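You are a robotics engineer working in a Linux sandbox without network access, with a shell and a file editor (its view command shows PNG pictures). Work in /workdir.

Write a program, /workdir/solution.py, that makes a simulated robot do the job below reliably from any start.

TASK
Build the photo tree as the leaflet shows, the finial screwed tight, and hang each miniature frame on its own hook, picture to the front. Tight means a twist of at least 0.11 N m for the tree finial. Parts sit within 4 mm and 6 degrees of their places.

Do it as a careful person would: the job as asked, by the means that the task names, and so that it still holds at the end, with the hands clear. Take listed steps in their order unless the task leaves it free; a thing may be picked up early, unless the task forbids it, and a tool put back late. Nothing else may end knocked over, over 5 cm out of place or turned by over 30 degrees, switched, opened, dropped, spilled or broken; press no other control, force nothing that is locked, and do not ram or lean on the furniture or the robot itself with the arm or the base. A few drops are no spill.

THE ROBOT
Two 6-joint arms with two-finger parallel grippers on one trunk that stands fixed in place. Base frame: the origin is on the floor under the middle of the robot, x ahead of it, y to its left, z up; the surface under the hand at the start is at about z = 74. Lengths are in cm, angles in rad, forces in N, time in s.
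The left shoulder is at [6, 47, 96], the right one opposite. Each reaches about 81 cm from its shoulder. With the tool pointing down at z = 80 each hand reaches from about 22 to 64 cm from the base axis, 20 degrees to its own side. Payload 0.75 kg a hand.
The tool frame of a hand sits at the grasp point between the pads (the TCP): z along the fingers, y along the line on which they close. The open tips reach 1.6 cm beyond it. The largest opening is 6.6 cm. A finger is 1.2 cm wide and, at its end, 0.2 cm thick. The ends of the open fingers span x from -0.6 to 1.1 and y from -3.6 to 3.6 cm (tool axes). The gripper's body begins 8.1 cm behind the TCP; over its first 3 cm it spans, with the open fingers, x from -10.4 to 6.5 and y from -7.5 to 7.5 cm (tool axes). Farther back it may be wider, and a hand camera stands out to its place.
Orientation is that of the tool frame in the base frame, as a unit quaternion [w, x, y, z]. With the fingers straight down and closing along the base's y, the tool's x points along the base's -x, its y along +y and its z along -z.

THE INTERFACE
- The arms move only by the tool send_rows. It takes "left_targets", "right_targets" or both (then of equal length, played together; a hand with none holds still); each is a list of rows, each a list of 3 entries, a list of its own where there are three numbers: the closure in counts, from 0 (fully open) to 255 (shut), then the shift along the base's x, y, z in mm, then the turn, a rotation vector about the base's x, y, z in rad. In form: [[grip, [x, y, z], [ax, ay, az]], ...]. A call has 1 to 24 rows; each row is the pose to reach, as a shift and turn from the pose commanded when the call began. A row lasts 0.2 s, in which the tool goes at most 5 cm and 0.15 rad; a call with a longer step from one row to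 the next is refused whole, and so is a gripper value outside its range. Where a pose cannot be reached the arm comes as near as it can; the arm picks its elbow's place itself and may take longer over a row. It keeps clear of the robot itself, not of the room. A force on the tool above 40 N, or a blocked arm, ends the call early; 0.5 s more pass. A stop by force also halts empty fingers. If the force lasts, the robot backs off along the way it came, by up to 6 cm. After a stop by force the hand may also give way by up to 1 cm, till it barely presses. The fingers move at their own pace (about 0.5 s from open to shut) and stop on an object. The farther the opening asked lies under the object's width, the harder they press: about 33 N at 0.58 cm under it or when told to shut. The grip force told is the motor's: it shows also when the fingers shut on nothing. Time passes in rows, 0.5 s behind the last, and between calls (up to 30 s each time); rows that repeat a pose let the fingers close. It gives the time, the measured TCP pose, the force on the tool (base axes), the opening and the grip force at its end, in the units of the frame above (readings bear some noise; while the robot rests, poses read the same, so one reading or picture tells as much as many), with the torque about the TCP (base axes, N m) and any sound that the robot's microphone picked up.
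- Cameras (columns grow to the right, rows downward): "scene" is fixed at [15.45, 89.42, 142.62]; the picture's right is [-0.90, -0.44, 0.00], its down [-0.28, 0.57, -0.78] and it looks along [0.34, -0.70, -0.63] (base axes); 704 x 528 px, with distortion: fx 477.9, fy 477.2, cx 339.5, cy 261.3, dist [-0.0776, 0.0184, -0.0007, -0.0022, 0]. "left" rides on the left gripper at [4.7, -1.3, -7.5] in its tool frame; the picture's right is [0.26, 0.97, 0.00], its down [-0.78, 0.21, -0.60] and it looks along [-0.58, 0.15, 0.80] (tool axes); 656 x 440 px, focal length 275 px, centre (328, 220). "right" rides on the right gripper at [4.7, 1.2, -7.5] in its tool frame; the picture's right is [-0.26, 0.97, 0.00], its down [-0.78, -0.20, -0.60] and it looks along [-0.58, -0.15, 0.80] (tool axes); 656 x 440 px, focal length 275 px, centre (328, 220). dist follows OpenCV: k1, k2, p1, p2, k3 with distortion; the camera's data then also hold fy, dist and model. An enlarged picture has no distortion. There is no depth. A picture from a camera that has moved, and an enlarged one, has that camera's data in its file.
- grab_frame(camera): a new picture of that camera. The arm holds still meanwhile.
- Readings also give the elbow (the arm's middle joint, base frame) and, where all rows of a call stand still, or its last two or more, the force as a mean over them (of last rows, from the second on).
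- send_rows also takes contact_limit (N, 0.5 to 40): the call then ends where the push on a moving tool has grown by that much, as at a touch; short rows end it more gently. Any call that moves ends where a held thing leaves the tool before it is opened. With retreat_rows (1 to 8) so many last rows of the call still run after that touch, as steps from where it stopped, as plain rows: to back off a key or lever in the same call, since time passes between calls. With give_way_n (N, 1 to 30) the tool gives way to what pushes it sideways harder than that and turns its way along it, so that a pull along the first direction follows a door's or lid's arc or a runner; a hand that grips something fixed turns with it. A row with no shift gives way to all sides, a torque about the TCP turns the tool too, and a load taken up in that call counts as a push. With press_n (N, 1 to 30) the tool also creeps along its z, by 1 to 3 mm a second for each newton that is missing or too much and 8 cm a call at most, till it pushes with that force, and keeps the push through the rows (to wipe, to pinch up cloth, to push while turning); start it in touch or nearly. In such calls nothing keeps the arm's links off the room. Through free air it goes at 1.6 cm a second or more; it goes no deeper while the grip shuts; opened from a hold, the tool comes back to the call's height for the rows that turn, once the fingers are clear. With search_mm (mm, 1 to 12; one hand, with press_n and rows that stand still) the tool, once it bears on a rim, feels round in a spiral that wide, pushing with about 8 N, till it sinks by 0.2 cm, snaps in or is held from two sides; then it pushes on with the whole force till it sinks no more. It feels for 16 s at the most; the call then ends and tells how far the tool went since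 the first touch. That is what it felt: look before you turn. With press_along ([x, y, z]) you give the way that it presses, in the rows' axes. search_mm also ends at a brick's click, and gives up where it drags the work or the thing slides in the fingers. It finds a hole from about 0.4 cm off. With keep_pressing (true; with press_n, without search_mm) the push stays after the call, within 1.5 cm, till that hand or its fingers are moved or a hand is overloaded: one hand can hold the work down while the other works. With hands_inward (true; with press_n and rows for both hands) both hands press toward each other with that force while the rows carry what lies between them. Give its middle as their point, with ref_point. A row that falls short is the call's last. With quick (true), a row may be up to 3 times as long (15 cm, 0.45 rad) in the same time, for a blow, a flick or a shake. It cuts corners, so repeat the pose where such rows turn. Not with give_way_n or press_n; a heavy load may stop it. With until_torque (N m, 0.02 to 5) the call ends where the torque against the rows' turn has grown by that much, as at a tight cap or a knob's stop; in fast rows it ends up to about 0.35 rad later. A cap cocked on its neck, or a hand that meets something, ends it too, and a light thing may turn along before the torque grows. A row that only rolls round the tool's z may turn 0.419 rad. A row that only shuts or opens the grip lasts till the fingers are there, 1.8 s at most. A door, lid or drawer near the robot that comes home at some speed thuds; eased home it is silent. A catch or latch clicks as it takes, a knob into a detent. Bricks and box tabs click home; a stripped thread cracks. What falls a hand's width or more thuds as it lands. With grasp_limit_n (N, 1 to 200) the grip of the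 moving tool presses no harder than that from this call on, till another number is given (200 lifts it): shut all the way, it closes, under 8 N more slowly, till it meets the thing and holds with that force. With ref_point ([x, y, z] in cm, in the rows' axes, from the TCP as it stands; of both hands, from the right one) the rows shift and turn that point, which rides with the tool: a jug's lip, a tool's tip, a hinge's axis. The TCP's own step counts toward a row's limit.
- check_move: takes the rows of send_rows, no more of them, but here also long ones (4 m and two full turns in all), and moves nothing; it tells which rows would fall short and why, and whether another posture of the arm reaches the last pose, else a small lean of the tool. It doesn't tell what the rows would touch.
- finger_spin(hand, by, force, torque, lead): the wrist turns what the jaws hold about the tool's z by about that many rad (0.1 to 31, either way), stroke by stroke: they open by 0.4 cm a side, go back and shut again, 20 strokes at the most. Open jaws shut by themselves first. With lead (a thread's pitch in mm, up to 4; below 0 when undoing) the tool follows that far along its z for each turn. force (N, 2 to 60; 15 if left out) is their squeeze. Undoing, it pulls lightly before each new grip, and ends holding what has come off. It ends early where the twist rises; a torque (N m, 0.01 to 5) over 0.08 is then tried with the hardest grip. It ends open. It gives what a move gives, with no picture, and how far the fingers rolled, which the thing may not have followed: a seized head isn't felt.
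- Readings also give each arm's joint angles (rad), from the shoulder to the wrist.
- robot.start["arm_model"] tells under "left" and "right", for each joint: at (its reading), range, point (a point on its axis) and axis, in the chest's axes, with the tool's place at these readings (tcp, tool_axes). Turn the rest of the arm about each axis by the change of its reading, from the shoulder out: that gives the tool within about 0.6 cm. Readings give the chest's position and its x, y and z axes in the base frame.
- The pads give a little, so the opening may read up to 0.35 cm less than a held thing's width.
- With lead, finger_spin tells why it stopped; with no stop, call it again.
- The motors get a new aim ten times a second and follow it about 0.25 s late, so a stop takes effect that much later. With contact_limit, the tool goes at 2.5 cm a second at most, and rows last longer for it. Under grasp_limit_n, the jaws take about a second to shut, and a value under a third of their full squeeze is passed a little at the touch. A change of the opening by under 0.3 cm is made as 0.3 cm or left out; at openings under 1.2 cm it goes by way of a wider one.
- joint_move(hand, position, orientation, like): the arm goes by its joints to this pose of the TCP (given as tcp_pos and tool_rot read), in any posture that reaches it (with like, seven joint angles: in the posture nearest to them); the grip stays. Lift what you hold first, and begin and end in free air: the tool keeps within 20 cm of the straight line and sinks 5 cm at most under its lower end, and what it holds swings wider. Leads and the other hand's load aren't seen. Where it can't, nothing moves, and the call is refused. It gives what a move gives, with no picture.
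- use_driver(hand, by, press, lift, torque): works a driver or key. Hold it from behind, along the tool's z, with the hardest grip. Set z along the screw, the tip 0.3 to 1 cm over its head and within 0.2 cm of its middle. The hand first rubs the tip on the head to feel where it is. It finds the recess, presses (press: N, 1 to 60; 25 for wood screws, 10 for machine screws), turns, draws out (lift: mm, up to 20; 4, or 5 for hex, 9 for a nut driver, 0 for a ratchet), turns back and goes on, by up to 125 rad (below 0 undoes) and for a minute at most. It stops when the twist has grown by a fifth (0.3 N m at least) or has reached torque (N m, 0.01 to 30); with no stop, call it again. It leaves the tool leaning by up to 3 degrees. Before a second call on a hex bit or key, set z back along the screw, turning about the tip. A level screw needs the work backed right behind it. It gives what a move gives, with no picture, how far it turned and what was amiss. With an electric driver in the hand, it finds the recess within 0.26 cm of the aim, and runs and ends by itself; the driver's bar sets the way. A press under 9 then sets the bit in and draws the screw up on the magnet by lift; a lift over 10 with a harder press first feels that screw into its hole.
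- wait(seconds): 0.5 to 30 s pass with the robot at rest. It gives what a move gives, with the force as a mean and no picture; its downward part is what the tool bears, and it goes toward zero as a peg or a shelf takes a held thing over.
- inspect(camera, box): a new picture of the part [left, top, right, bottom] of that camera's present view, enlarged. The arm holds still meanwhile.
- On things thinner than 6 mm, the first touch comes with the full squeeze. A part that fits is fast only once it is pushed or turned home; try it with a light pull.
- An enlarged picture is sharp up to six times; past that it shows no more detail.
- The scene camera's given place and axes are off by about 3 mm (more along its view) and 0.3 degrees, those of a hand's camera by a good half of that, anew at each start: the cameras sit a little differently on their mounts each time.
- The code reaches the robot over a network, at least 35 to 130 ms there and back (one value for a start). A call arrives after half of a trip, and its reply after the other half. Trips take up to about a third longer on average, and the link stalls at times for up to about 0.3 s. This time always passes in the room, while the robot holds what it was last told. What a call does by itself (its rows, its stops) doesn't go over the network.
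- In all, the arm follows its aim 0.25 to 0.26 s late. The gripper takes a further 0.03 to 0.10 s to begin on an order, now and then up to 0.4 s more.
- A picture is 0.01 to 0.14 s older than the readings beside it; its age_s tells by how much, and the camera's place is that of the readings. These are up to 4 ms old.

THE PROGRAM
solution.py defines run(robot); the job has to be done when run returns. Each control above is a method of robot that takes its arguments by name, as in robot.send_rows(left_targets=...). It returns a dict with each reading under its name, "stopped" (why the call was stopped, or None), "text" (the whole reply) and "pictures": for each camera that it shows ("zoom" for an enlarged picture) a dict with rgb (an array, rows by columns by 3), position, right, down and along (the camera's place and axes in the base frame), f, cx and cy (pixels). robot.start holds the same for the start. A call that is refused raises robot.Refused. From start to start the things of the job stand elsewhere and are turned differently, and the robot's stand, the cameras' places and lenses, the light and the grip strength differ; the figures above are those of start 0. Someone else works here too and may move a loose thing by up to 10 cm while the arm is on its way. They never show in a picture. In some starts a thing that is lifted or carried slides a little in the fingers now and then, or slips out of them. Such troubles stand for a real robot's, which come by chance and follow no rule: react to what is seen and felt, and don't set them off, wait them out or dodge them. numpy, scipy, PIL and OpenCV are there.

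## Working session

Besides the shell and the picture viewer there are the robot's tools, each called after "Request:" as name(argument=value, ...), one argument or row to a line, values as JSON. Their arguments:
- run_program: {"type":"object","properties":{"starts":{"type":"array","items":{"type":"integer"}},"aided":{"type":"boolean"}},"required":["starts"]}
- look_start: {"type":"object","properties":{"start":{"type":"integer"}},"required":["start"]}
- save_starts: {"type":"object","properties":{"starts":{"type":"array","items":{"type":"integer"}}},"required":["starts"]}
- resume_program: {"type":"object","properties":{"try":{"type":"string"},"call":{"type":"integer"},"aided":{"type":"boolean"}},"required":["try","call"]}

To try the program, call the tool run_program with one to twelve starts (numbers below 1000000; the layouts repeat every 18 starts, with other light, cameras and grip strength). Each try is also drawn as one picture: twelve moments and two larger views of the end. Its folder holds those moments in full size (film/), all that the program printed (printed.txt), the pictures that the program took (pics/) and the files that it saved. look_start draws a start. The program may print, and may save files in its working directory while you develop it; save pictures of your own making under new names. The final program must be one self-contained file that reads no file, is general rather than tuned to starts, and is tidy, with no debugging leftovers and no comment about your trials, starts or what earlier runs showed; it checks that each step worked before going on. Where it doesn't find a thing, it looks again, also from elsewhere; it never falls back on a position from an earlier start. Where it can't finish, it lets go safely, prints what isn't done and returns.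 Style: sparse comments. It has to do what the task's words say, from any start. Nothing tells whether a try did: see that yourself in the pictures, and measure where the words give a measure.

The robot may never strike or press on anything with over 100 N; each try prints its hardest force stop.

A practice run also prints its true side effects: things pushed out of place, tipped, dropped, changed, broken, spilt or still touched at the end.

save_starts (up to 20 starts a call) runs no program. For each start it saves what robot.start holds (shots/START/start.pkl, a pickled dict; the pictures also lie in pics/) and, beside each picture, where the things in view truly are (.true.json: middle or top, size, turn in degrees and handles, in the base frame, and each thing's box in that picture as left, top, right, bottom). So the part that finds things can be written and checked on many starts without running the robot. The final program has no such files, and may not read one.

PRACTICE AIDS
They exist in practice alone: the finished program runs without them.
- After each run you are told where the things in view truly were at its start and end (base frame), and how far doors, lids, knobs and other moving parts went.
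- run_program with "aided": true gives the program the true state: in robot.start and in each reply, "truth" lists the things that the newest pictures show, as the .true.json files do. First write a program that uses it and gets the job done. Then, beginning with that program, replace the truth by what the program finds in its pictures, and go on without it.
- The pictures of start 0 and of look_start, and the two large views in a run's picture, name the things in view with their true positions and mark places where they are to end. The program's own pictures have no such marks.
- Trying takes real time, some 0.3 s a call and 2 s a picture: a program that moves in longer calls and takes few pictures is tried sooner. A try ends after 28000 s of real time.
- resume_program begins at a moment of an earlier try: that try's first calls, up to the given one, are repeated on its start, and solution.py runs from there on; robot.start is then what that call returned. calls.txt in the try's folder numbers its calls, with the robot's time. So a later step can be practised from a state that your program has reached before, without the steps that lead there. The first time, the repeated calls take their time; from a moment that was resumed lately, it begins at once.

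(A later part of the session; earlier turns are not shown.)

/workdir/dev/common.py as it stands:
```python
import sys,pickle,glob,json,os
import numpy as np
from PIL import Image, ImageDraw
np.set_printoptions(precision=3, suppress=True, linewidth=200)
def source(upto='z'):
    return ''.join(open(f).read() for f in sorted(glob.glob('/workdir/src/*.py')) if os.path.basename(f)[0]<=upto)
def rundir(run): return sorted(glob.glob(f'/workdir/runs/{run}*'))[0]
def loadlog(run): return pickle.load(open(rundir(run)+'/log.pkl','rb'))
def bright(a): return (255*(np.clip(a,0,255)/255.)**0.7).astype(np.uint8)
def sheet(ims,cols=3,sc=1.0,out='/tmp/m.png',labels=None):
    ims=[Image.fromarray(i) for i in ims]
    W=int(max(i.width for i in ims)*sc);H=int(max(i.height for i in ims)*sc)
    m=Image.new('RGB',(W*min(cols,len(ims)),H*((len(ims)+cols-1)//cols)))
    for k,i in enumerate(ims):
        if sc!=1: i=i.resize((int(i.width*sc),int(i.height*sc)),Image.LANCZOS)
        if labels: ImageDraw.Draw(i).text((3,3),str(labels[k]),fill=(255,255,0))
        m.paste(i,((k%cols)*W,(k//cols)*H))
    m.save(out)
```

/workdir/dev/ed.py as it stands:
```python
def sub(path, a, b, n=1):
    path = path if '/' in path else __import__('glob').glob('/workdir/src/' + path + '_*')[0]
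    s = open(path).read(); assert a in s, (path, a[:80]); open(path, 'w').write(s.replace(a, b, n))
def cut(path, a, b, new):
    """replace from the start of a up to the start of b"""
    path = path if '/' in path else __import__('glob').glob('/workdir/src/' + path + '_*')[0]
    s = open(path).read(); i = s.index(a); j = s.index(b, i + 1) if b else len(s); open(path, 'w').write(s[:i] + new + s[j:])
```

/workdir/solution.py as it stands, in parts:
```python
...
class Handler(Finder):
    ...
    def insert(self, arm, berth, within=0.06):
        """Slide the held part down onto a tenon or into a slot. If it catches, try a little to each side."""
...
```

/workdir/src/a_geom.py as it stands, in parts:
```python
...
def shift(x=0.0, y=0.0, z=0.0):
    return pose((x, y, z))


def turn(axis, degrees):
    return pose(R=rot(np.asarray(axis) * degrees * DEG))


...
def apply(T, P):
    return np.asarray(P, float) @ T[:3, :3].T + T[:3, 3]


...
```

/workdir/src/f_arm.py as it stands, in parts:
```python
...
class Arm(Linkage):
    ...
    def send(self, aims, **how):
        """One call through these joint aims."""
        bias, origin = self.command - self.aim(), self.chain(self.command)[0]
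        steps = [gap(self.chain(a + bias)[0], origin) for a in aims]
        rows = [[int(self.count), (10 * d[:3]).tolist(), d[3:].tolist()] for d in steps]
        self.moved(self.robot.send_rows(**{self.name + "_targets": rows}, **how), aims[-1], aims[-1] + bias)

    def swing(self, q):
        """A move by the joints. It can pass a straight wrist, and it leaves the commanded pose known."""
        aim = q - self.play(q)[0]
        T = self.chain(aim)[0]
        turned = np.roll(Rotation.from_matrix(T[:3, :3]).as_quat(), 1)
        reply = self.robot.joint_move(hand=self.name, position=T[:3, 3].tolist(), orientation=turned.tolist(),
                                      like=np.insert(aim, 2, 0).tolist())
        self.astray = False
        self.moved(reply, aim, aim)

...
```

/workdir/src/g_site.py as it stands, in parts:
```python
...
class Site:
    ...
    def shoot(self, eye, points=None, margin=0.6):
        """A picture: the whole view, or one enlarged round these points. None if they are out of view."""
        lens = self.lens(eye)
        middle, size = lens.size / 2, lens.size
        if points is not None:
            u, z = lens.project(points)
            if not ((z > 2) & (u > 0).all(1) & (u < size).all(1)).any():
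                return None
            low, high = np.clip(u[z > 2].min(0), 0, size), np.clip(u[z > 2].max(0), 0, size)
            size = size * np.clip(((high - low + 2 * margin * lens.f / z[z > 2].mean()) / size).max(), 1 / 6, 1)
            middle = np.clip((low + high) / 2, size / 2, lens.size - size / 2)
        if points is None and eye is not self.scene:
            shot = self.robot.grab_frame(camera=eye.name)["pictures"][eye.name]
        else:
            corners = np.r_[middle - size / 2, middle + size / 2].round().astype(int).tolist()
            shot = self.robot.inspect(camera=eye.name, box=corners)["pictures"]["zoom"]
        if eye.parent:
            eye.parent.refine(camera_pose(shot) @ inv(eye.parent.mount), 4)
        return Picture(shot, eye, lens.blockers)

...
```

View /tmp/m.png

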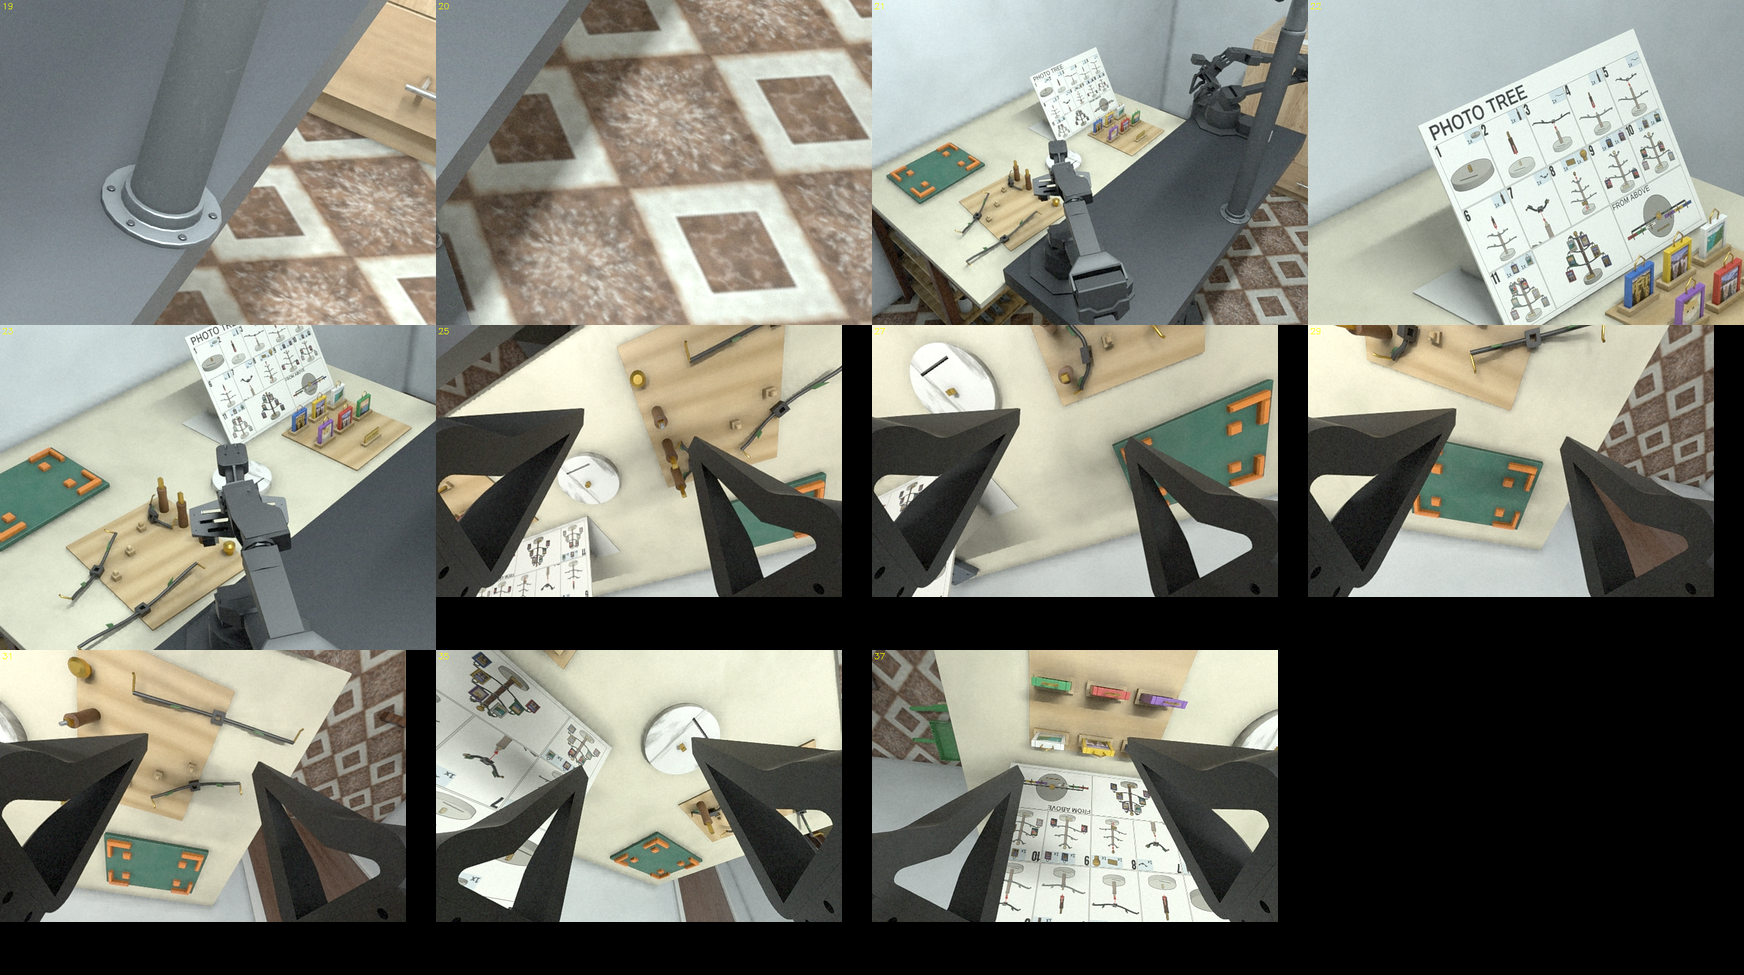

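Request:
run_program(
  starts=[2,7,12,13,16,23,26,29,21,33],
)

```text
start 2: the program ran to its end; ended at 44 s after 36 calls; force stops 0; side effects: none; picture: runs/028_start2/film.png
truly, at the start (base frame, cm): plain trunk piece middle [54.3, 17.1, 79.1], turned -95.0 degrees; long branch middle [48.8, 40.2, 76.2], turned -11.0 degrees; plain trunk piece middle [47.4, 17.7, 79.1], turned -95.0 degrees; middle branch middle [48.9, 30.2, 77.5], turned -5.0 degrees; threaded trunk piece middle [40.4, 18.3, 78.8], turned -95.0 degrees; short branch middle [55.1, 6.3, 75.7], turned -174.0 degrees; title plate middle [39.1, -37.4, 76.0], turned -101.0 degrees; red miniature frame middle [47.5, -39.0, 78.6], turned -101.0 degrees; blue miniature frame middle [57.4, -32.4, 78.6], turned -101.0 degrees; green miniature frame middle [45.9, -47.1, 78.6], turned -101.0 degrees; yellow miniature frame middle [55.8, -40.6, 78.6], turned -101.0 degrees; white miniature frame middle [54.3, -48.7, 78.6], turned -101.0 degrees; purple miniature frame middle [49.0, -30.8, 78.6], turned -101.0 degrees; tree finial middle [36.4, 22.9, 76.1], turned -116.0 degrees; tree foot middle [50.0, -8.0, 75.8], turned -90.0 degrees; branch board middle [44.7, 27.4, 75.4], turned -95.0 degrees
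truly, at the end (base frame, cm): plain trunk piece middle [54.3, 17.1, 79.1], turned -95.0 degrees; long branch middle [48.8, 40.2, 76.2], turned -11.0 degrees; plain trunk piece middle [47.4, 17.7, 79.1], turned -95.0 degrees; middle branch middle [48.9, 30.2, 77.5], turned -5.0 degrees; threaded trunk piece middle [40.4, 18.3, 78.8], turned -95.0 degrees; short branch middle [55.1, 6.3, 75.7], turned -174.0 degrees; title plate middle [39.1, -37.4, 76.0], turned -101.0 degrees; red miniature frame middle [47.5, -39.0, 78.6], turned -101.0 degrees; blue miniature frame middle [57.4, -32.4, 78.6], turned -101.0 degrees; green miniature frame middle [45.9, -47.1, 78.6], turned -101.0 degrees; yellow miniature frame middle [55.8, -40.6, 78.6], turned -101.0 degrees; white miniature frame middle [54.3, -48.7, 78.6], turned -101.0 degrees; purple miniature frame middle [49.0, -30.8, 78.6], turned -101.0 degrees; tree finial middle [36.4, 22.9, 76.1], turned -116.0 degrees; miniature board middle [46.5, -38.8, 74.8], turned -101.0 degrees; tree leaflet middle [72.8, -37.3, 87.3], turned -92.0 degrees
calls 36 wall 33 cpu 2

start 7: the program ran to its end; ended at 39 s after 37 calls; force stops 0; side effects: none; picture: runs/028_start7/film.png
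truly, at the start (base frame, cm): plain trunk piece middle [56.6, 27.5, 79.1], turned -84.0 degrees; long branch middle [45.3, 52.2, 75.0], turned 178.0 degrees; plain trunk piece middle [49.6, 26.8, 79.1], turned -84.0 degrees; middle branch middle [48.9, 39.4, 77.5], turned 6.0 degrees; threaded trunk piece middle [42.7, 26.1, 78.8], turned -84.0 degrees; short branch middle [61.1, 33.3, 76.3], turned 174.0 degrees; title plate middle [37.6, -29.5, 76.0], turned -93.0 degrees; red miniature frame middle [46.0, -29.9, 78.6], turned -93.0 degrees; blue miniature frame middle [55.0, -22.1, 78.6], turned -93.0 degrees; green miniature frame middle [45.6, -38.2, 78.6], turned -93.0 degrees; yellow miniature frame middle [54.5, -30.3, 78.6], turned -93.0 degrees; white miniature frame middle [54.1, -38.6, 78.6], turned -93.0 degrees; purple miniature frame middle [46.5, -21.6, 78.6], turned -93.0 degrees; tree finial middle [36.7, 24.3, 76.1], turned 51.0 degrees; tree foot middle [50.0, 2.0, 75.8], turned -90.0 degrees; miniature board middle [45.0, -29.8, 74.8], turned -93.0 degrees
truly, at the end (base frame, cm): plain trunk piece middle [56.6, 27.5, 79.1], turned -84.0 degrees; long branch middle [45.3, 52.2, 75.0], turned 178.0 degrees; plain trunk piece middle [49.6, 26.8, 79.1], turned -84.0 degrees; middle branch middle [48.9, 39.4, 77.5], turned 6.0 degrees; threaded trunk piece middle [42.7, 26.1, 78.8], turned -84.0 degrees; short branch middle [61.1, 33.3, 76.3], turned 174.0 degrees; title plate middle [37.6, -29.5, 76.0], turned -93.0 degrees; red miniature frame middle [46.0, -29.9, 78.6], turned -93.0 degrees; blue miniature frame middle [55.0, -22.1, 78.6], turned -93.0 degrees; green miniature frame middle [45.6, -38.2, 78.6], turned -93.0 degrees;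 yellow miniature frame middle [54.5, -30.3, 78.6], turned -93.0 degrees; white miniature frame middle [54.1, -38.6, 78.6], turned -93.0 degrees; purple miniature frame middle [46.5, -21.6, 78.6], turned -93.0 degrees; tree finial middle [36.7, 24.3, 76.1], turned 51.0 degrees; miniature board middle [45.0, -29.8, 74.8], turned -93.0 degrees; tree leaflet middle [72.5, -26.9, 87.3], turned -94.0 degrees
calls 37 wall 30 cpu 2

start 12: the program ran to its end; ended at 45 s after 36 calls; force stops 0; side effects: none; picture: runs/028_start12/film.png
truly, at the start (base frame, cm): plain trunk piece middle [64.5, 28.4, 79.1], turned -89.0 degrees; long branch middle [40.0, 25.9, 76.3], turned -83.0 degrees; plain trunk piece middle [57.5, 28.3, 79.1], turned -89.0 degrees; middle branch middle [57.7, 40.9, 77.5], turned 1.0 degrees; threaded trunk piece middle [50.5, 28.1, 78.8], turned -89.0 degrees; short branch middle [71.4, 28.5, 75.7], turned -64.0 degrees; title plate middle [48.9, -27.0, 76.0], turned -92.0 degrees; red miniature frame middle [57.4, -27.4, 78.6], turned -92.0 degrees; blue miniature frame middle [66.3, -19.5, 78.6], turned -92.0 degrees; green miniature frame middle [57.1, -35.7, 78.6], turned -92.0 degrees; yellow miniature frame middle [65.9, -27.8, 78.6], turned -92.0 degrees; white miniature frame middle [65.6, -36.1, 78.6], turned -92.0 degrees; purple miniature frame middle [57.8, -19.1, 78.6], turned -92.0 degrees; tree finial middle [46.5, 33.6, 76.1], turned -36.0 degrees; tree foot middle [60.0, 7.0, 75.8], turned -90.0 degrees; branch board middle [53.8, 37.7, 75.4], turned -89.0 degrees
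truly, at the end (base frame, cm): plain trunk piece middle [64.5, 28.4, 79.1], turned -89.0 degrees; long branch middle [40.0, 25.9, 76.3], turned -83.0 degrees; plain trunk piece middle [57.5, 28.3, 79.1], turned -89.0 degrees; middle branch middle [57.7, 40.9, 77.5], turned 1.0 degrees; threaded trunk piece middle [50.5, 28.1, 78.8], turned -89.0 degrees; short branch middle [71.4, 28.5, 75.7], turned -64.0 degrees; title plate middle [48.9, -27.0, 76.0], turned -92.0 degrees; red miniature frame middle [57.4, -27.4, 78.6], turned -92.0 degrees; blue miniature frame middle [66.3, -19.5, 78.6], turned -92.0 degrees; green miniature frame middle [57.1, -35.7, 78.6], turned -92.0 degrees; yellow miniature frame middle [65.9, -27.8, 78.6], turned -92.0 degrees; white miniature frame middle [65.6, -36.1, 78.6], turned -92.0 degrees; purple miniature frame middle [57.8, -19.1, 78.6], turned -92.0 degrees; tree finial middle [46.5, 33.6, 76.1], turned -36.0 degrees; miniature board middle [56.4, -27.4, 74.8], turned -92.0 degrees; tree leaflet middle [84.1, -26.5, 87.3], turned -90.0 degrees
calls 36 wall 37 cpu 2

start 13: the program ran to its end; ended at 39 s after 37 calls; force stops 0; side effects: none; picture: runs/028_start13/film.png
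truly, at the start (base frame, cm): plain trunk piece middle [60.1, 19.2, 79.1], turned -95.0 degrees; long branch middle [50.0, 45.6, 75.0], turned -174.0 degrees; plain trunk piece middle [53.1, 19.8, 79.1], turned -95.0 degrees; middle branch middle [54.7, 32.4, 77.5], turned -5.0 degrees; threaded trunk piece middle [46.1, 20.4, 78.8], turned -95.0 degrees; short branch middle [68.3, 20.8, 75.0], turned 80.0 degrees; title plate middle [42.1, -40.6, 76.0], turned -93.0 degrees; red miniature frame middle [50.6, -41.0, 78.6], turned -93.0 degrees; blue miniature frame middle [59.5, -33.1, 78.6], turned -93.0 degrees; green miniature frame middle [50.2, -49.3, 78.6], turned -93.0 degrees; yellow miniature frame middle [59.1, -41.4, 78.6], turned -93.0 degrees; white miniature frame middle [58.7, -49.7, 78.6], turned -93.0 degrees; purple miniature frame middle [51.0, -32.7, 78.6], turned -93.0 degrees; tree finial middle [41.4, 21.2, 76.1], turned -152.0 degrees; miniature board middle [49.6, -41.0, 74.8], turned -93.0 degrees; tree foot middle [55.0, -8.0, 75.8], turned -90.0 degrees
truly, at the end (base frame, cm): plain trunk piece middle [60.1, 19.2, 79.1], turned -95.0 degrees; long branch middle [50.0, 45.6, 75.0], turned -174.0 degrees; plain trunk piece middle [53.1, 19.8, 79.1], turned -95.0 degrees; middle branch middle [54.7, 32.4, 77.5], turned -5.0 degrees; threaded trunk piece middle [46.1, 20.4, 78.8], turned -95.0 degrees; short branch middle [68.3, 20.8, 75.0], turned 80.0 degrees; title plate middle [42.1, -40.6, 76.0], turned -93.0 degrees; red miniature frame middle [50.6, -41.0, 78.6], turned -93.0 degrees; blue miniature frame middle [59.5, -33.1, 78.6], turned -93.0 degrees; green miniature frame middle [50.2, -49.3, 78.6], turned -93.0 degrees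; yellow miniature frame middle [59.1, -41.4, 78.6], turned -93.0 degrees; white miniature frame middle [58.7, -49.7, 78.6], turned -93.0 degrees; purple miniature frame middle [51.0, -32.7, 78.6], turned -93.0 degrees; tree finial middle [41.4, 21.2, 76.1], turned -152.0 degrees; miniature board middle [49.6, -41.0, 74.8], turned -93.0 degrees; tree foot middle [55.0, -8.0, 75.8], turned -90.0 degrees
calls 37 wall 34 cpu 2

start 16: the program ran to its end; ended at 44 s after 37 calls; force stops 0; side effects: none; picture: runs/028_start16/film.png
truly, at the start (base frame, cm): plain trunk piece middle [52.9, 39.8, 79.1], turned -88.0 degrees; long branch middle [29.5, 56.8, 76.3], turned -86.0 degrees; plain trunk piece middle [45.9, 39.6, 79.1], turned -88.0 degrees; middle branch middle [46.0, 52.2, 77.5], turned 2.0 degrees; threaded trunk piece middle [38.9, 39.3, 78.8], turned -88.0 degrees; short branch middle [58.7, 35.2, 75.8], turned 89.0 degrees; title plate middle [31.3, -15.7, 76.0], turned -95.0 degrees; red miniature frame middle [39.7, -16.5, 78.6], turned -95.0 degrees; blue miniature frame middle [48.9, -8.9, 78.6], turned -95.0 degrees; green miniature frame middle [39.0, -24.7, 78.6], turned -95.0 degrees; yellow miniature frame middle [48.2, -17.2, 78.6], turned -95.0 degrees; white miniature frame middle [47.5, -25.5, 78.6], turned -95.0 degrees; purple miniature frame middle [40.5, -8.2, 78.6], turned -95.0 degrees; tree finial middle [31.3, 37.8, 76.1], turned 107.0 degrees; miniature board middle [38.8, -16.4, 74.8], turned -95.0 degrees; branch board middle [42.1, 48.9, 75.4], turned -88.0 degrees
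truly, at the end (base frame, cm): plain trunk piece middle [52.9, 39.8, 79.1], turned -88.0 degrees; long branch middle [29.5, 56.8, 76.3], turned -86.0 degrees; plain trunk piece middle [45.9, 39.6, 79.1], turned -88.0 degrees; middle branch middle [46.0, 52.2, 77.5], turned 2.0 degrees; threaded trunk piece middle [38.9, 39.3, 78.8], turned -88.0 degrees; short branch middle [58.7, 35.2, 75.8], turned 89.0 degrees; title plate middle [31.3, -15.7, 76.0], turned -95.0 degrees; red miniature frame middle [39.7, -16.5, 78.6], turned -95.0 degrees; blue miniature frame middle [48.9, -8.9, 78.6], turned -95.0 degrees; green miniature frame middle [39.0, -24.7, 78.6], turned -95.0 degrees; yellow miniature frame middle [48.2, -17.2, 78.6], turned -95.0 degrees; white miniature frame middle [47.5, -25.5, 78.6], turned -95.0 degrees; purple miniature frame middle [40.5, -8.2, 78.6], turned -95.0 degrees; tree finial middle [31.3, 37.8, 76.1], turned 107.0 degrees; miniature board middle [38.8, -16.4, 74.8], turned -95.0 degrees; tree leaflet middle [67.7, -20.5, 87.3], turned -89.0 degrees
calls 37 wall 37 cpu 2

start 23: the program ran to its end; ended at 41 s after 33 calls; force stops 0; side effects: none; picture: runs/028_start23/film.png
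truly, at the start (base frame, cm): plain trunk piece middle [56.4, 27.0, 79.1], turned -85.0 degrees; long branch middle [44.4, 44.7, 77.5], turned 5.0 degrees; plain trunk piece middle [49.4, 26.4, 79.1], turned -85.0 degrees; middle branch middle [48.9, 39.0, 77.5], turned 5.0 degrees; threaded trunk piece middle [42.4, 25.8, 78.8], turned -85.0 degrees; short branch middle [65.3, 15.6, 75.7], turned 45.0 degrees; title plate middle [39.2, -31.8, 76.0], turned -92.0 degrees; red miniature frame middle [47.7, -32.2, 78.6], turned -92.0 degrees; blue miniature frame middle [56.5, -24.2, 78.6], turned -92.0 degrees; green miniature frame middle [47.3, -40.5, 78.6], turned -92.0 degrees; yellow miniature frame middle [56.2, -32.5, 78.6], turned -92.0 degrees; white miniature frame middle [55.8, -40.8, 78.6], turned -92.0 degrees; purple miniature frame middle [48.0, -23.9, 78.6], turned -92.0 degrees; tree finial middle [43.1, 33.4, 76.1], turned 168.0 degrees; tree foot middle [50.0, 2.0, 75.8], turned -90.0 degrees; miniature board middle [46.7, -32.1, 74.8], turned -92.0 degrees
truly, at the end (base frame, cm): plain trunk piece middle [56.4, 27.0, 79.1], turned -85.0 degrees; long branch middle [44.4, 44.7, 77.5], turned 5.0 degrees; plain trunk piece middle [49.4, 26.4, 79.1], turned -85.0 degrees; middle branch middle [48.9, 39.0, 77.5], turned 5.0 degrees; threaded trunk piece middle [42.4, 25.8, 78.8], turned -85.0 degrees; short branch middle [65.3, 15.6, 75.7], turned 45.0 degrees; title plate middle [39.2, -31.8, 76.0], turned -92.0 degrees; red miniature frame middle [47.7, -32.2, 78.6], turned -92.0 degrees; blue miniature frame middle [56.5, -24.2, 78.6], turned -92.0 degrees; green miniature frame middle [47.3, -40.5, 78.6], turned -92.0 degrees; yellow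 miniature frame middle [56.2, -32.5, 78.6], turned -92.0 degrees; white miniature frame middle [55.8, -40.8, 78.6], turned -92.0 degrees; purple miniature frame middle [48.0, -23.9, 78.6], turned -92.0 degrees; tree finial middle [43.1, 33.4, 76.1], turned 168.0 degrees; miniature board middle [46.7, -32.1, 74.8], turned -92.0 degrees; tree leaflet middle [73.9, -25.5, 87.3], turned -92.0 degrees
calls 33 wall 35 cpu 2

start 26: the program ran to its end; ended at 42 s after 33 calls; force stops 0; side effects: none; picture: runs/028_start26/film.png
truly, at the start (base frame, cm): plain trunk piece middle [53.7, 27.2, 79.1], turned -84.0 degrees; long branch middle [41.2, 44.6, 77.5], turned 6.0 degrees; plain trunk piece middle [46.7, 26.5, 79.1], turned -84.0 degrees; middle branch middle [45.9, 39.1, 77.5], turned 6.0 degrees; threaded trunk piece middle [39.8, 25.7, 78.8], turned -84.0 degrees; short branch middle [62.5, 24.2, 75.7], turned 39.0 degrees; title plate middle [33.9, -22.7, 76.0], turned -101.0 degrees; red miniature frame middle [42.3, -24.3, 78.6], turned -101.0 degrees; blue miniature frame middle [52.1, -17.6, 78.6], turned -101.0 degrees; green miniature frame middle [40.8, -32.4, 78.6], turned -101.0 degrees; yellow miniature frame middle [50.6, -25.8, 78.6], turned -101.0 degrees; white miniature frame middle [49.1, -34.0, 78.6], turned -101.0 degrees; purple miniature frame middle [43.8, -16.1, 78.6], turned -101.0 degrees; tree finial middle [33.7, 33.9, 76.1], turned -176.0 degrees; tree foot middle [45.0, 7.0, 75.8], turned -90.0 degrees; miniature board middle [41.3, -24.1, 74.8], turned -101.0 degrees
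truly, at the end (base frame, cm): plain trunk piece middle [53.7, 27.2, 79.1], turned -84.0 degrees; long branch middle [41.2, 44.6, 77.5], turned 6.0 degrees; plain trunk piece middle [46.7, 26.5, 79.1], turned -84.0 degrees; middle branch middle [45.9, 39.1, 77.5], turned 6.0 degrees; threaded trunk piece middle [39.8, 25.7, 78.8], turned -84.0 degrees; short branch middle [62.5, 24.2, 75.7], turned 39.0 degrees; title plate middle [33.9, -22.7, 76.0], turned -101.0 degrees; red miniature frame middle [42.3, -24.3, 78.6], turned -101.0 degrees; blue miniature frame middle [52.1, -17.6, 78.6], turned -101.0 degrees; green miniature frame middle [40.8, -32.4, 78.6], turned -101.0 degrees; yellow miniature frame middle [50.6, -25.8, 78.6], turned -101.0 degrees; white miniature frame middle [49.1, -34.0, 78.6], turned -101.0 degrees; purple miniature frame middle [43.8, -16.1, 78.6], turned -101.0 degrees; tree finial middle [33.7, 33.9, 76.1], turned -176.0 degrees; miniature board middle [41.3, -24.1, 74.8], turned -101.0 degrees; tree leaflet middle [69.5, -21.4, 87.3], turned -90.0 degrees
calls 33 wall 36 cpu 2

start 29: the program ran to its end; ended at 39 s after 37 calls; force stops 0; side effects: none; picture: runs/028_start29/film.png
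truly, at the start (base frame, cm): plain trunk piece middle [54.9, 20.9, 79.1], turned -93.0 degrees; long branch middle [45.3, 40.0, 77.5], turned -3.0 degrees; plain trunk piece middle [47.9, 21.2, 79.1], turned -93.0 degrees; middle branch middle [49.0, 33.8, 77.5], turned -3.0 degrees; threaded trunk piece middle [40.9, 21.6, 78.8], turned -93.0 degrees; short branch middle [61.4, 20.2, 75.7], turned -78.0 degrees; title plate middle [37.8, -32.5, 76.0], turned -96.0 degrees; red miniature frame middle [46.2, -33.4, 78.6], turned -96.0 degrees; blue miniature frame middle [55.5, -26.0, 78.6], turned -96.0 degrees; green miniature frame middle [45.4, -41.6, 78.6], turned -96.0 degrees; yellow miniature frame middle [54.7, -34.2, 78.6], turned -96.0 degrees; white miniature frame middle [53.8, -42.5, 78.6], turned -96.0 degrees; purple miniature frame middle [47.1, -25.1, 78.6], turned -96.0 degrees; tree finial middle [50.9, 15.3, 75.5], turned -173.0 degrees; tree foot middle [50.0, -3.0, 75.8], turned -90.0 degrees; branch board middle [44.9, 30.9, 75.4], turned -93.0 degrees
truly, at the end (base frame, cm): plain trunk piece middle [54.9, 20.9, 79.1], turned -93.0 degrees; long branch middle [45.3, 40.0, 77.5], turned -3.0 degrees; plain trunk piece middle [47.9, 21.2, 79.1], turned -93.0 degrees; middle branch middle [49.0, 33.8, 77.5], turned -3.0 degrees; threaded trunk piece middle [40.9, 21.6, 78.8], turned -93.0 degrees; short branch middle [61.4, 20.2, 75.7], turned -78.0 degrees; title plate middle [37.8, -32.5, 76.0], turned -96.0 degrees; red miniature frame middle [46.2, -33.4, 78.6], turned -96.0 degrees; blue miniature frame middle [55.5, -26.0, 78.6], turned -96.0 degrees; green miniature frame middle [45.4, -41.6, 78.6], turned -96.0 degrees; yellow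 miniature frame middle [54.7, -34.2, 78.6], turned -96.0 degrees; white miniature frame middle [53.8, -42.5, 78.6], turned -96.0 degrees; purple miniature frame middle [47.1, -25.1, 78.6], turned -96.0 degrees; tree finial middle [50.9, 15.3, 75.5], turned -173.0 degrees; miniature board middle [45.2, -33.3, 74.8], turned -96.0 degrees; tree leaflet middle [72.5, -24.8, 87.3], turned -84.0 degrees
calls 37 wall 34 cpu 2

start 21: the program ran to its end; ended at 40 s after 37 calls; force stops 0; side effects: none; picture: runs/028_start21/film.png
truly, at the start (base frame, cm): plain trunk piece middle [53.3, 36.0, 79.1], turned -104.0 degrees; long branch middle [47.6, 56.6, 77.5], turned -14.0 degrees; plain trunk piece middle [46.5, 37.7, 79.1], turned -104.0 degrees; middle branch middle [50.0, 49.9, 77.5], turned -14.0 degrees; threaded trunk piece middle [39.7, 39.4, 78.8], turned -104.0 degrees; short branch middle [62.0, 38.9, 75.7], turned -20.0 degrees; title plate middle [37.0, -16.7, 76.0], turned -96.0 degrees; red miniature frame middle [45.5, -17.5, 78.6], turned -96.0 degrees; blue miniature frame middle [54.8, -10.2, 78.6], turned -96.0 degrees; green miniature frame middle [44.6, -25.8, 78.6], turned -96.0 degrees; yellow miniature frame middle [54.0, -18.4, 78.6], turned -96.0 degrees; white miniature frame middle [53.1, -26.7, 78.6], turned -96.0 degrees; purple miniature frame middle [46.4, -9.3, 78.6], turned -96.0 degrees; tree finial middle [35.4, 45.0, 76.1], turned -119.0 degrees; miniature board middle [44.5, -17.4, 74.8], turned -96.0 degrees; tree foot middle [50.0, 12.0, 75.8], turned -90.0 degrees
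truly, at the end (base frame, cm): plain trunk piece middle [53.3, 36.0, 79.1], turned -104.0 degrees; long branch middle [47.6, 56.6, 77.5], turned -14.0 degrees; plain trunk piece middle [46.5, 37.7, 79.1], turned -104.0 degrees; middle branch middle [50.0, 49.9, 77.5], turned -14.0 degrees; threaded trunk piece middle [39.7, 39.4, 78.8], turned -104.0 degrees; short branch middle [62.0, 38.9, 75.7], turned -20.0 degrees; title plate middle [37.0, -16.7, 76.0], turned -96.0 degrees; red miniature frame middle [45.5, -17.5, 78.6], turned -96.0 degrees; blue miniature frame middle [54.8, -10.2, 78.6], turned -96.0 degrees; green miniature frame middle [44.6, -25.8, 78.6], turned -96.0 degrees; yellow miniature frame middle [54.0, -18.4, 78.6], turned -96.0 degrees; white miniature frame middle [53.1, -26.7, 78.6], turned -96.0 degrees; purple miniature frame middle [46.4, -9.3, 78.6], turned -96.0 degrees; tree finial middle [35.4, 45.0, 76.1], turned -119.0 degrees; miniature board middle [44.5, -17.4, 74.8], turned -96.0 degrees; tree leaflet middle [71.9, -12.3, 87.3], turned -94.0 degrees
calls 37 wall 35 cpu 2

start 33: the program ran to its end; ended at 42 s after 37 calls; force stops 0; side effects: none; picture: runs/028_start33/film.png
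truly, at the start (base frame, cm): plain trunk piece middle [59.0, 14.1, 79.1], turned -94.0 degrees; long branch middle [44.8, 39.2, 75.7], turned 176.0 degrees; plain trunk piece middle [52.0, 14.6, 79.1], turned -94.0 degrees; middle branch middle [53.3, 27.1, 77.5], turned -4.0 degrees; threaded trunk piece middle [45.0, 15.0, 78.8], turned -94.0 degrees; short branch middle [67.9, 17.6, 75.7], turned -17.0 degrees; title plate middle [43.5, -39.3, 76.0], turned -102.0 degrees; red miniature frame middle [51.8, -41.2, 78.6], turned -102.0 degrees; blue miniature frame middle [61.9, -34.9, 78.6], turned -102.0 degrees; green miniature frame middle [50.0, -49.3, 78.6], turned -102.0 degrees; yellow miniature frame middle [60.1, -43.0, 78.6], turned -102.0 degrees; white miniature frame middle [58.3, -51.1, 78.6], turned -102.0 degrees; purple miniature frame middle [53.6, -33.1, 78.6], turned -102.0 degrees; tree finial middle [42.8, 20.1, 76.1], turned -117.0 degrees; miniature board middle [50.8, -41.0, 74.8], turned -102.0 degrees; branch board middle [49.1, 24.3, 75.4], turned -94.0 degrees
truly, at the end (base frame, cm): plain trunk piece middle [59.0, 14.1, 79.1], turned -94.0 degrees; long branch middle [44.8, 39.2, 75.7], turned 176.0 degrees; plain trunk piece middle [52.0, 14.6, 79.1], turned -94.0 degrees; middle branch middle [53.3, 27.1, 77.5], turned -4.0 degrees; threaded trunk piece middle [45.0, 15.0, 78.8], turned -94.0 degrees; short branch middle [67.9, 17.6, 75.7], turned -17.0 degrees; title plate middle [43.5, -39.3, 76.0], turned -102.0 degrees; red miniature frame middle [51.8, -41.2, 78.6], turned -102.0 degrees; blue miniature frame middle [61.9, -34.9, 78.6], turned -102.0 degrees; green miniature frame middle [50.0, -49.3, 78.6], turned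 -102.0 degrees; yellow miniature frame middle [60.1, -43.0, 78.6], turned -102.0 degrees; white miniature frame middle [58.3, -51.1, 78.6], turned -102.0 degrees; purple miniature frame middle [53.6, -33.1, 78.6], turned -102.0 degrees; tree finial middle [42.8, 20.1, 76.1], turned -117.0 degrees; miniature board middle [50.8, -41.0, 74.8], turned -102.0 degrees; tree foot middle [55.0, -8.0, 75.8], turned -90.0 degrees
calls 37 wall 38 cpu 2
```

```bash
cd /workdir; cat > dev/data.py <<'EOF'
import sys; sys.path.insert(0,'/workdir/dev')
from make import *
from show import pictures
import cv2
SETS={0:'027_start0',17:'027_start17',**{s:f'028_start{s}' for s in (2,7,12,13,16,23,26,29,21,33)}}
def rd(run): return '/workdir/runs/'+run
def load(run):
    """list of (name, args, reply with rgb)"""
    start,log=pickle.load(open(rd(run)+'/log.pkl','rb'))
    files=sorted(glob.glob(rd(run)+'/pics/*.png'),key=lambda f:int(os.path.basename(f).split('_')[0]))
    withpic=[e for e in log if e[2].get('pictures')]
    for e,f in zip(withpic,files[len(files)-len(withpic):]):
        for c in e[2]['pictures'].values(): c['rgb']=np.array(Image.open(f).convert('RGB'))
    return start,log
EOF
python3 - <<'EOF'
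import sys; sys.path.insert(0,'dev')
from data import *
exec(source('g'))
L={0:(76.5,-15.6,-91),17:(64.9,-22.4,-91),2:(72.8,-37.3,-92),7:(72.5,-26.9,-94),12:(84.1,-26.5,-90),16:(67.7,-20.5,-89),23:(73.9,-25.5,-92),26:(69.5,-21.4,-90),29:(72.5,-24.8,-84),21:(71.9,-12.3,-94),33:(78,-33,-90),13:(78,-33,-90)}
ims=[];lab=[]
for s,run in SETS.items():
    st,log=load(run); shots=[e[2]['pictures']['zoom'] for e in log if e[0]=='inspect']; shot=shots[-2]
    x,y,yaw=L[s]; T=shift(x,y,74)@turn(Z,yaw)@shift(y=-8.2)@turn(X,-26)
    u,v=np.meshgrid(np.linspace(-24,24,560),np.linspace(21,-2,270))
    P=apply(T,np.stack([u,0*u,v],-1)); Q=(P-shot['position'])@np.array([shot['right'],shot['down'],shot['along']]).T
    px=(Q[...,:2]/Q[...,2:]*shot['f']+(shot['cx'],shot['cy'])).astype(np.float32)
    im=cv2.remap(shot['rgb'],px,None,cv2.INTER_CUBIC); ims.append((255*(im/np.percentile(im,98)).clip(0,1)).astype(np.uint8)); lab.append(s)
sheet(ims,cols=3,labels=lab)
EOF
```

```text
(no output)
```

View /tmp/m.png

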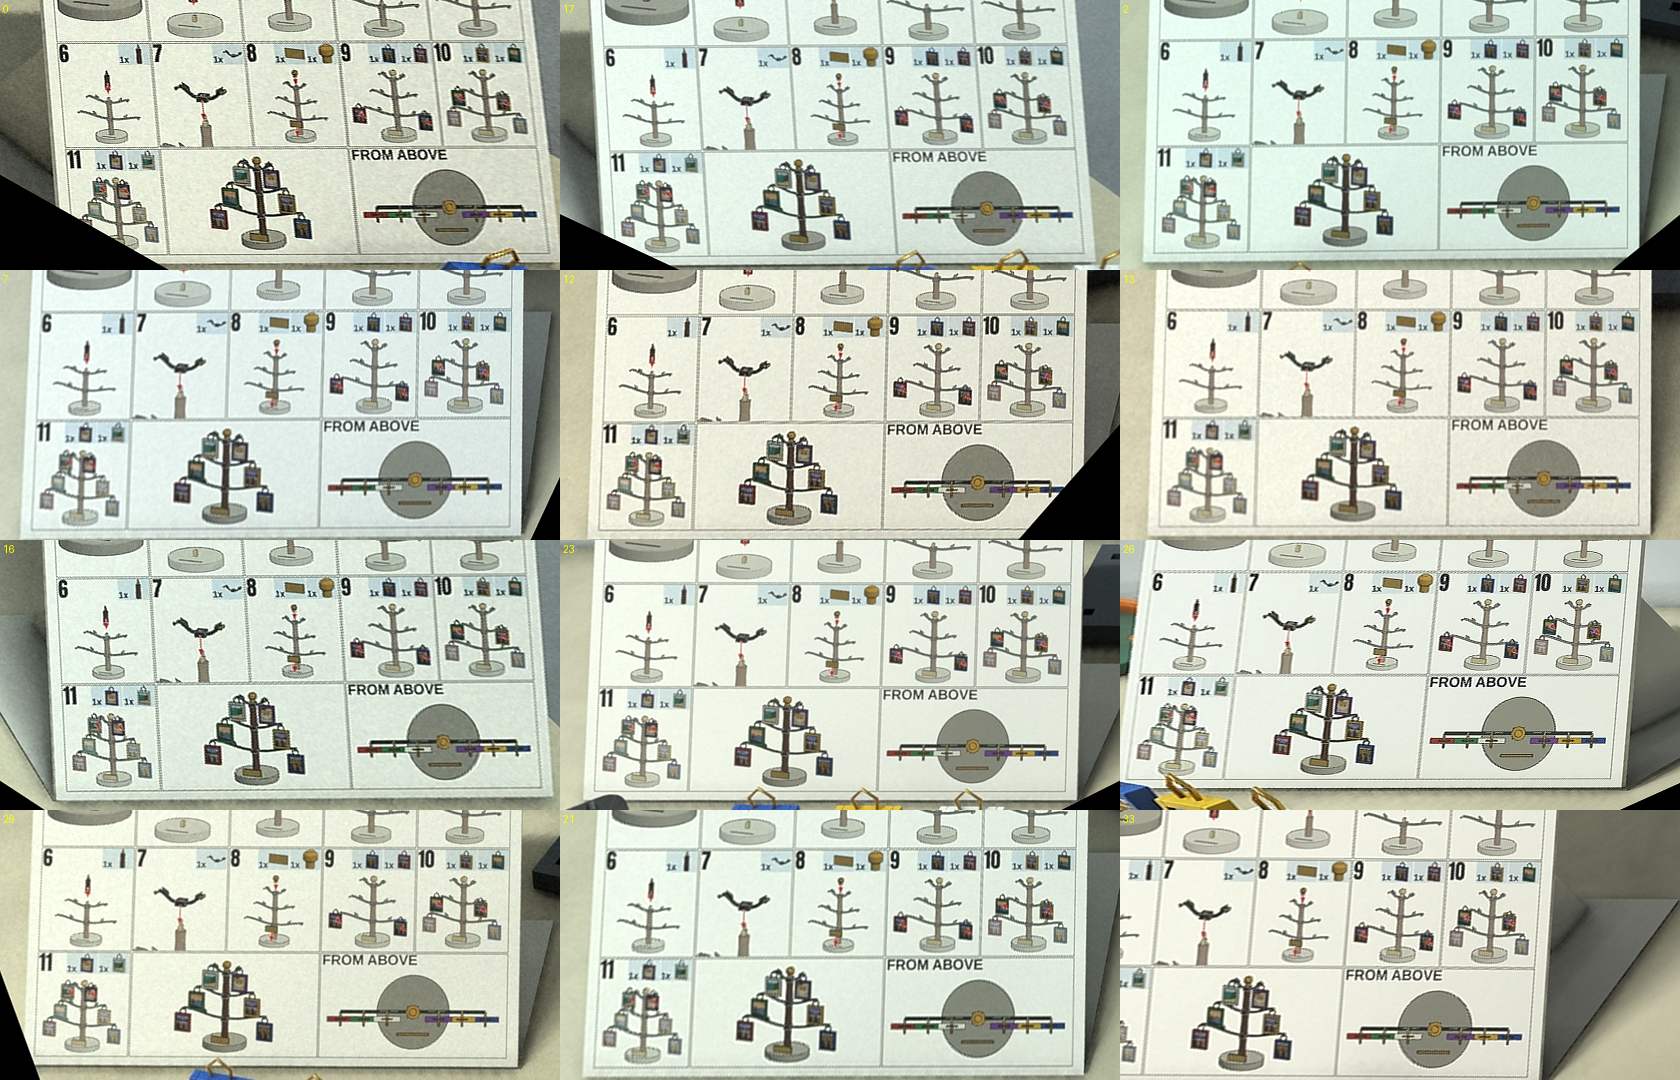

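```bash
cd /workdir; cat >> dev/data.py <<'EOF'
class Replay:
    """scene camera from the mosaic; arms stay parked"""
    class Refused(Exception): pass
    def __init__(s,st):
        s.start0,s.log=load(SETS[st]); s.st=st
        tiles=[(e[1]['box'],e[2]['pictures']['zoom']) for e in s.log if e[0]=='inspect'][:-2]
        s.full=tiles[-1][1]; s.big=cv2.resize(s.full['rgb'],None,fx=4,fy=4,interpolation=cv2.INTER_CUBIC)
        for b,t in tiles[:-1]: s.big[4*b[1]:4*b[3],4*b[0]:4*b[2]]=t['rgb']
        s.tiles=tiles; s.parked=[e[2] for e in s.log if e[0] in('send_rows','joint_move')][3]
        s.start=dict(s.start0,_layout=st%18); s.shots=0
        s.hands=[(e[1]['camera'],s.log[i-1][2],e[2]['pictures'][e[1]['camera']]) for i,e in enumerate(s.log) if e[0]=='grab_frame']
        i=[e[0] for e in s.log].index('inspect'); s.parked=s.log[i-1][2]
    def inspect(s,camera,box):
        assert camera=='scene'; x0,y0,x1,y1=box; z=704/(x1-x0); s.shots+=1
        if z>4: M=np.array([[z/4,0,-x0*z+(z/4-1)/2],[0,z/4,-y0*z+(z/4-1)/2]]); rgb=cv2.warpAffine(s.big,M,(704,528),flags=cv2.INTER_CUBIC)
        else:
            rgb=cv2.resize(s.big[4*y0:4*y1,4*x0:4*x1],(704,int(round((y1-y0)*z))),interpolation=cv2.INTER_AREA)
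            rgb=(rgb+np.random.default_rng(0).normal(size=rgb.shape)*2*(1-z/4)).clip(0,255).astype(np.uint8)
        return {'pictures':{'zoom':dict(s.full,rgb=rgb,f=s.full['f']*z,cx=(s.full['cx']-x0)*z,cy=(s.full['cy']-y0)*z)}}
EOF
python3 - <<'EOF'
import sys; sys.path.insert(0,'dev')
from data import *
for st in (0,23):
    r=Replay(st); f=r.full; s0=r.start['pictures']['scene']
    print(st,'start',s0['f'],s0['cx'],s0['cy'],'full',f['f'],f['cx'],f['cy'])
    for b,t in r.tiles[:3]: print(b,t['f']/f['f'],t['cx']/4+b[0],t['cy']/4+b[1],np.round(np.array(t['along'])-f['along'],4),t['rgb'].shape)
r=Replay(0); a=cv2.resize(r.big,(704,528),interpolation=cv2.INTER_AREA)
r2=Replay(26)
sheet([a,r.full['rgb'],cv2.resize(r2.big,(704,528),interpolation=cv2.INTER_AREA),r2.full['rgb']],cols=2)
EOF
```

```text
Traceback (most recent call last):
  File "<stdin>", line 4, in <module>
  File "/workdir/dev/data.py", line 22, in __init__
    for b,t in tiles[:-1]: s.big[4*b[1]:4*b[3],4*b[0]:4*b[2]]=t['rgb']
                           ~~~~~^^^^^^^^^^^^^^^^^^^^^^^^^^^^^
ValueError: could not broadcast input array from shape (525,704,3) into shape (528,704,3)
```

View /tmp/m.png

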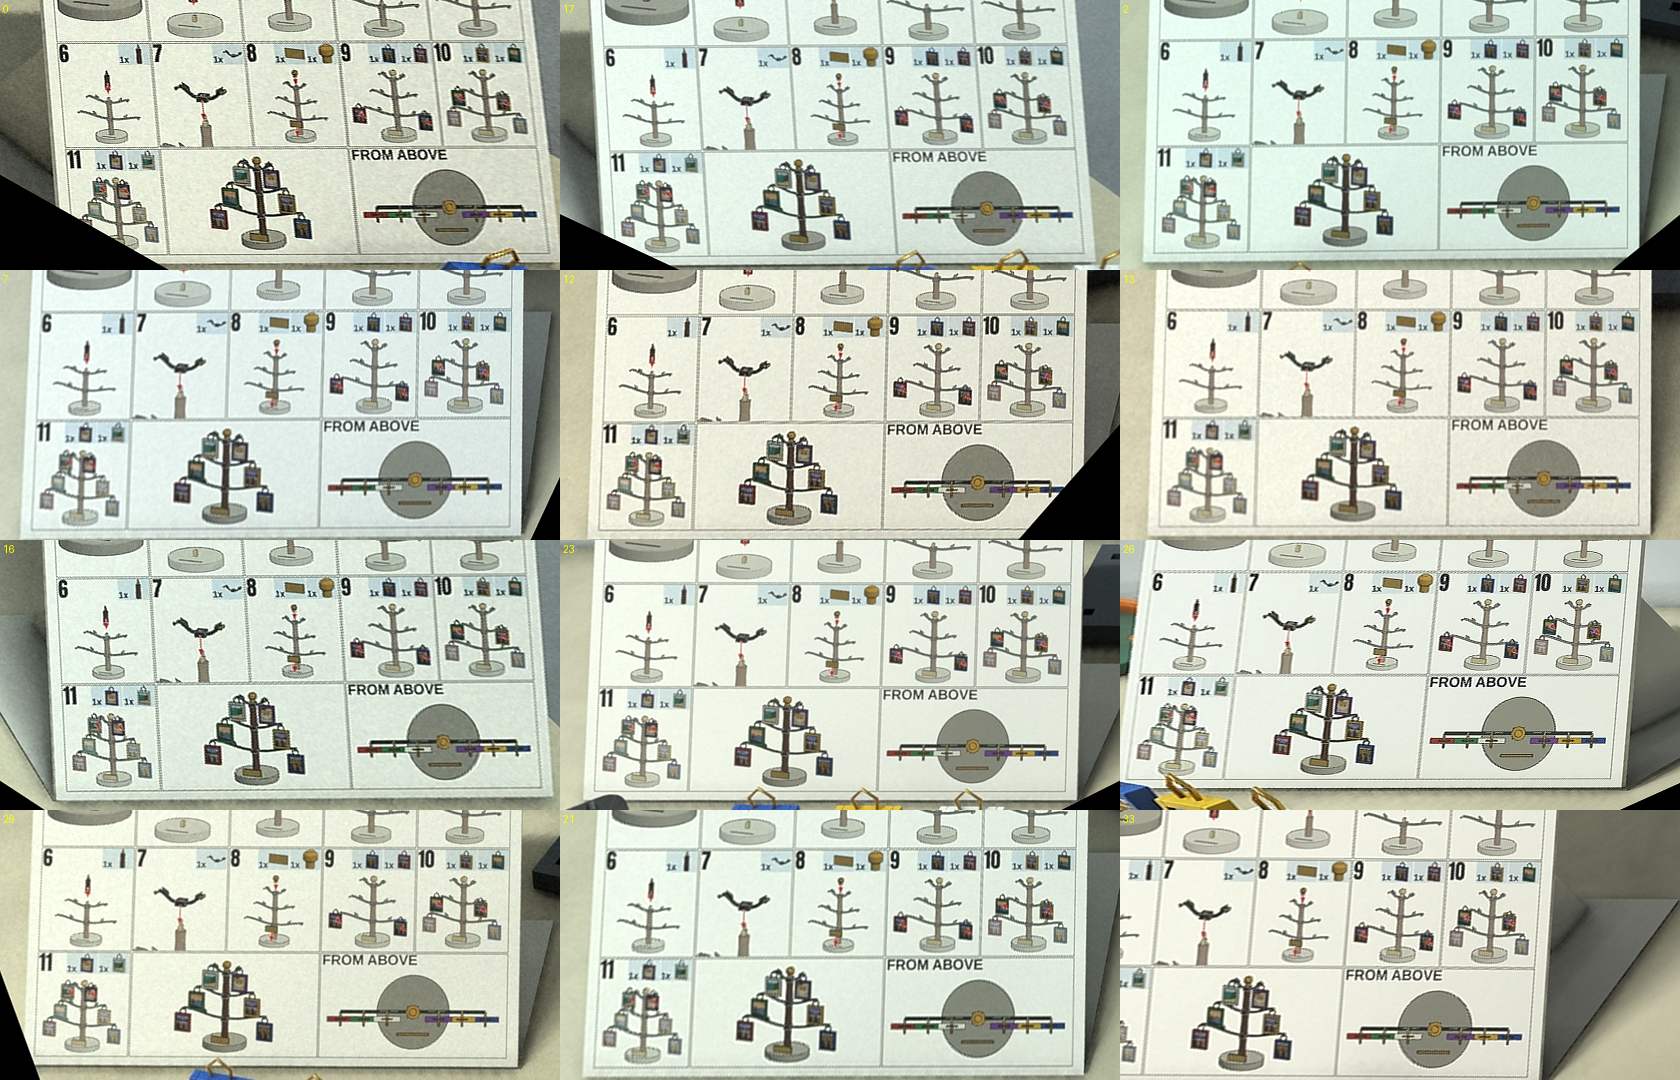

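```bash
cd /workdir; python3 - <<'EOF'
import sys; sys.path.insert(0,'dev')
from ed import *
sub('dev/data.py',"        for b,t in tiles[:-1]: s.big[4*b[1]:4*b[3],4*b[0]:4*b[2]]=t['rgb']\n","""        for b,t in tiles[:-1]:
            k=4*s.full['f']/t['f']; M=np.array([[k,0,4*s.full['cx']-k*t['cx']+(k-1)/2],[0,k,4*s.full['cy']-k*t['cy']+(k-1)/2]])
            cv2.warpAffine(t['rgb'],M,s.big.shape[1::-1],dst=s.big,flags=cv2.INTER_CUBIC,borderMode=cv2.BORDER_TRANSPARENT)
""")
sub('dev/data.py',"x0,y0,x1,y1=box;","s0=s.start['pictures']['scene']; x0,y0,x1,y1=np.clip(np.round((np.array(box)-[s0['cx'],s0['cy']]*2)*s.full['f']/s0['f']+[s.full['cx'],s.full['cy']]*2),0,np.array(s.full['rgb'].shape[1::-1]*2)).astype(int);")
from data import *
for st in (0,23):
    r=Replay(st); f=r.full; s0=r.start['pictures']['scene']
    print(st,'start',s0['f'],s0['cx'],s0['cy'],s0.get('dist'),'full',f['f'],f['cx'],f['cy'],f['rgb'].shape)
    for b,t in r.tiles[:3]: k=t['f']/s0['f']; print(b,round(k,2),np.round([s0['cx']-t['cx']/k,s0['cy']-t['cy']/k],1),np.round(np.array(t['along'])-f['along'],4),t['rgb'].shape)
r=Replay(0); a=cv2.resize(r.big,(704,528),interpolation=cv2.INTER_AREA)
r2=Replay(26)
sheet([a,cv2.resize(r2.big,(704,528),interpolation=cv2.INTER_AREA)],cols=2)
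EOF
```

```text
0 start 477.9 339.5 261.3 [-0.078  0.018 -0.001 -0.002  0.   ] full 444.2 338.3 258.9 (525, 704, 3)
[0, 0, 176, 132] 3.64 [-18.1 -13.9] [0. 0. 0.] (525, 704, 3)
[0, 132, 176, 264] 3.76 [-12.5 125.8] [0. 0. 0.] (525, 704, 3)
[0, 264, 176, 396] 3.75 [-12.9 262.9] [0. 0. 0.] (525, 704, 3)
23 start 674.1 339.5 261.3 [-0.078  0.018 -0.001 -0.002  0.   ] full 645.2 338.5 259.2 (525, 704, 3)
[0, 132, 176, 264] 3.87 [ -6.2 129.1] [0. 0. 0.] (525, 704, 3)
[0, 264, 176, 396] 3.87 [ -6.4 263.8] [0. 0. 0.] (525, 704, 3)
[0, 396, 176, 528] 3.77 [-10.6 397.2] [0. 0. 0.] (525, 704, 3)
```

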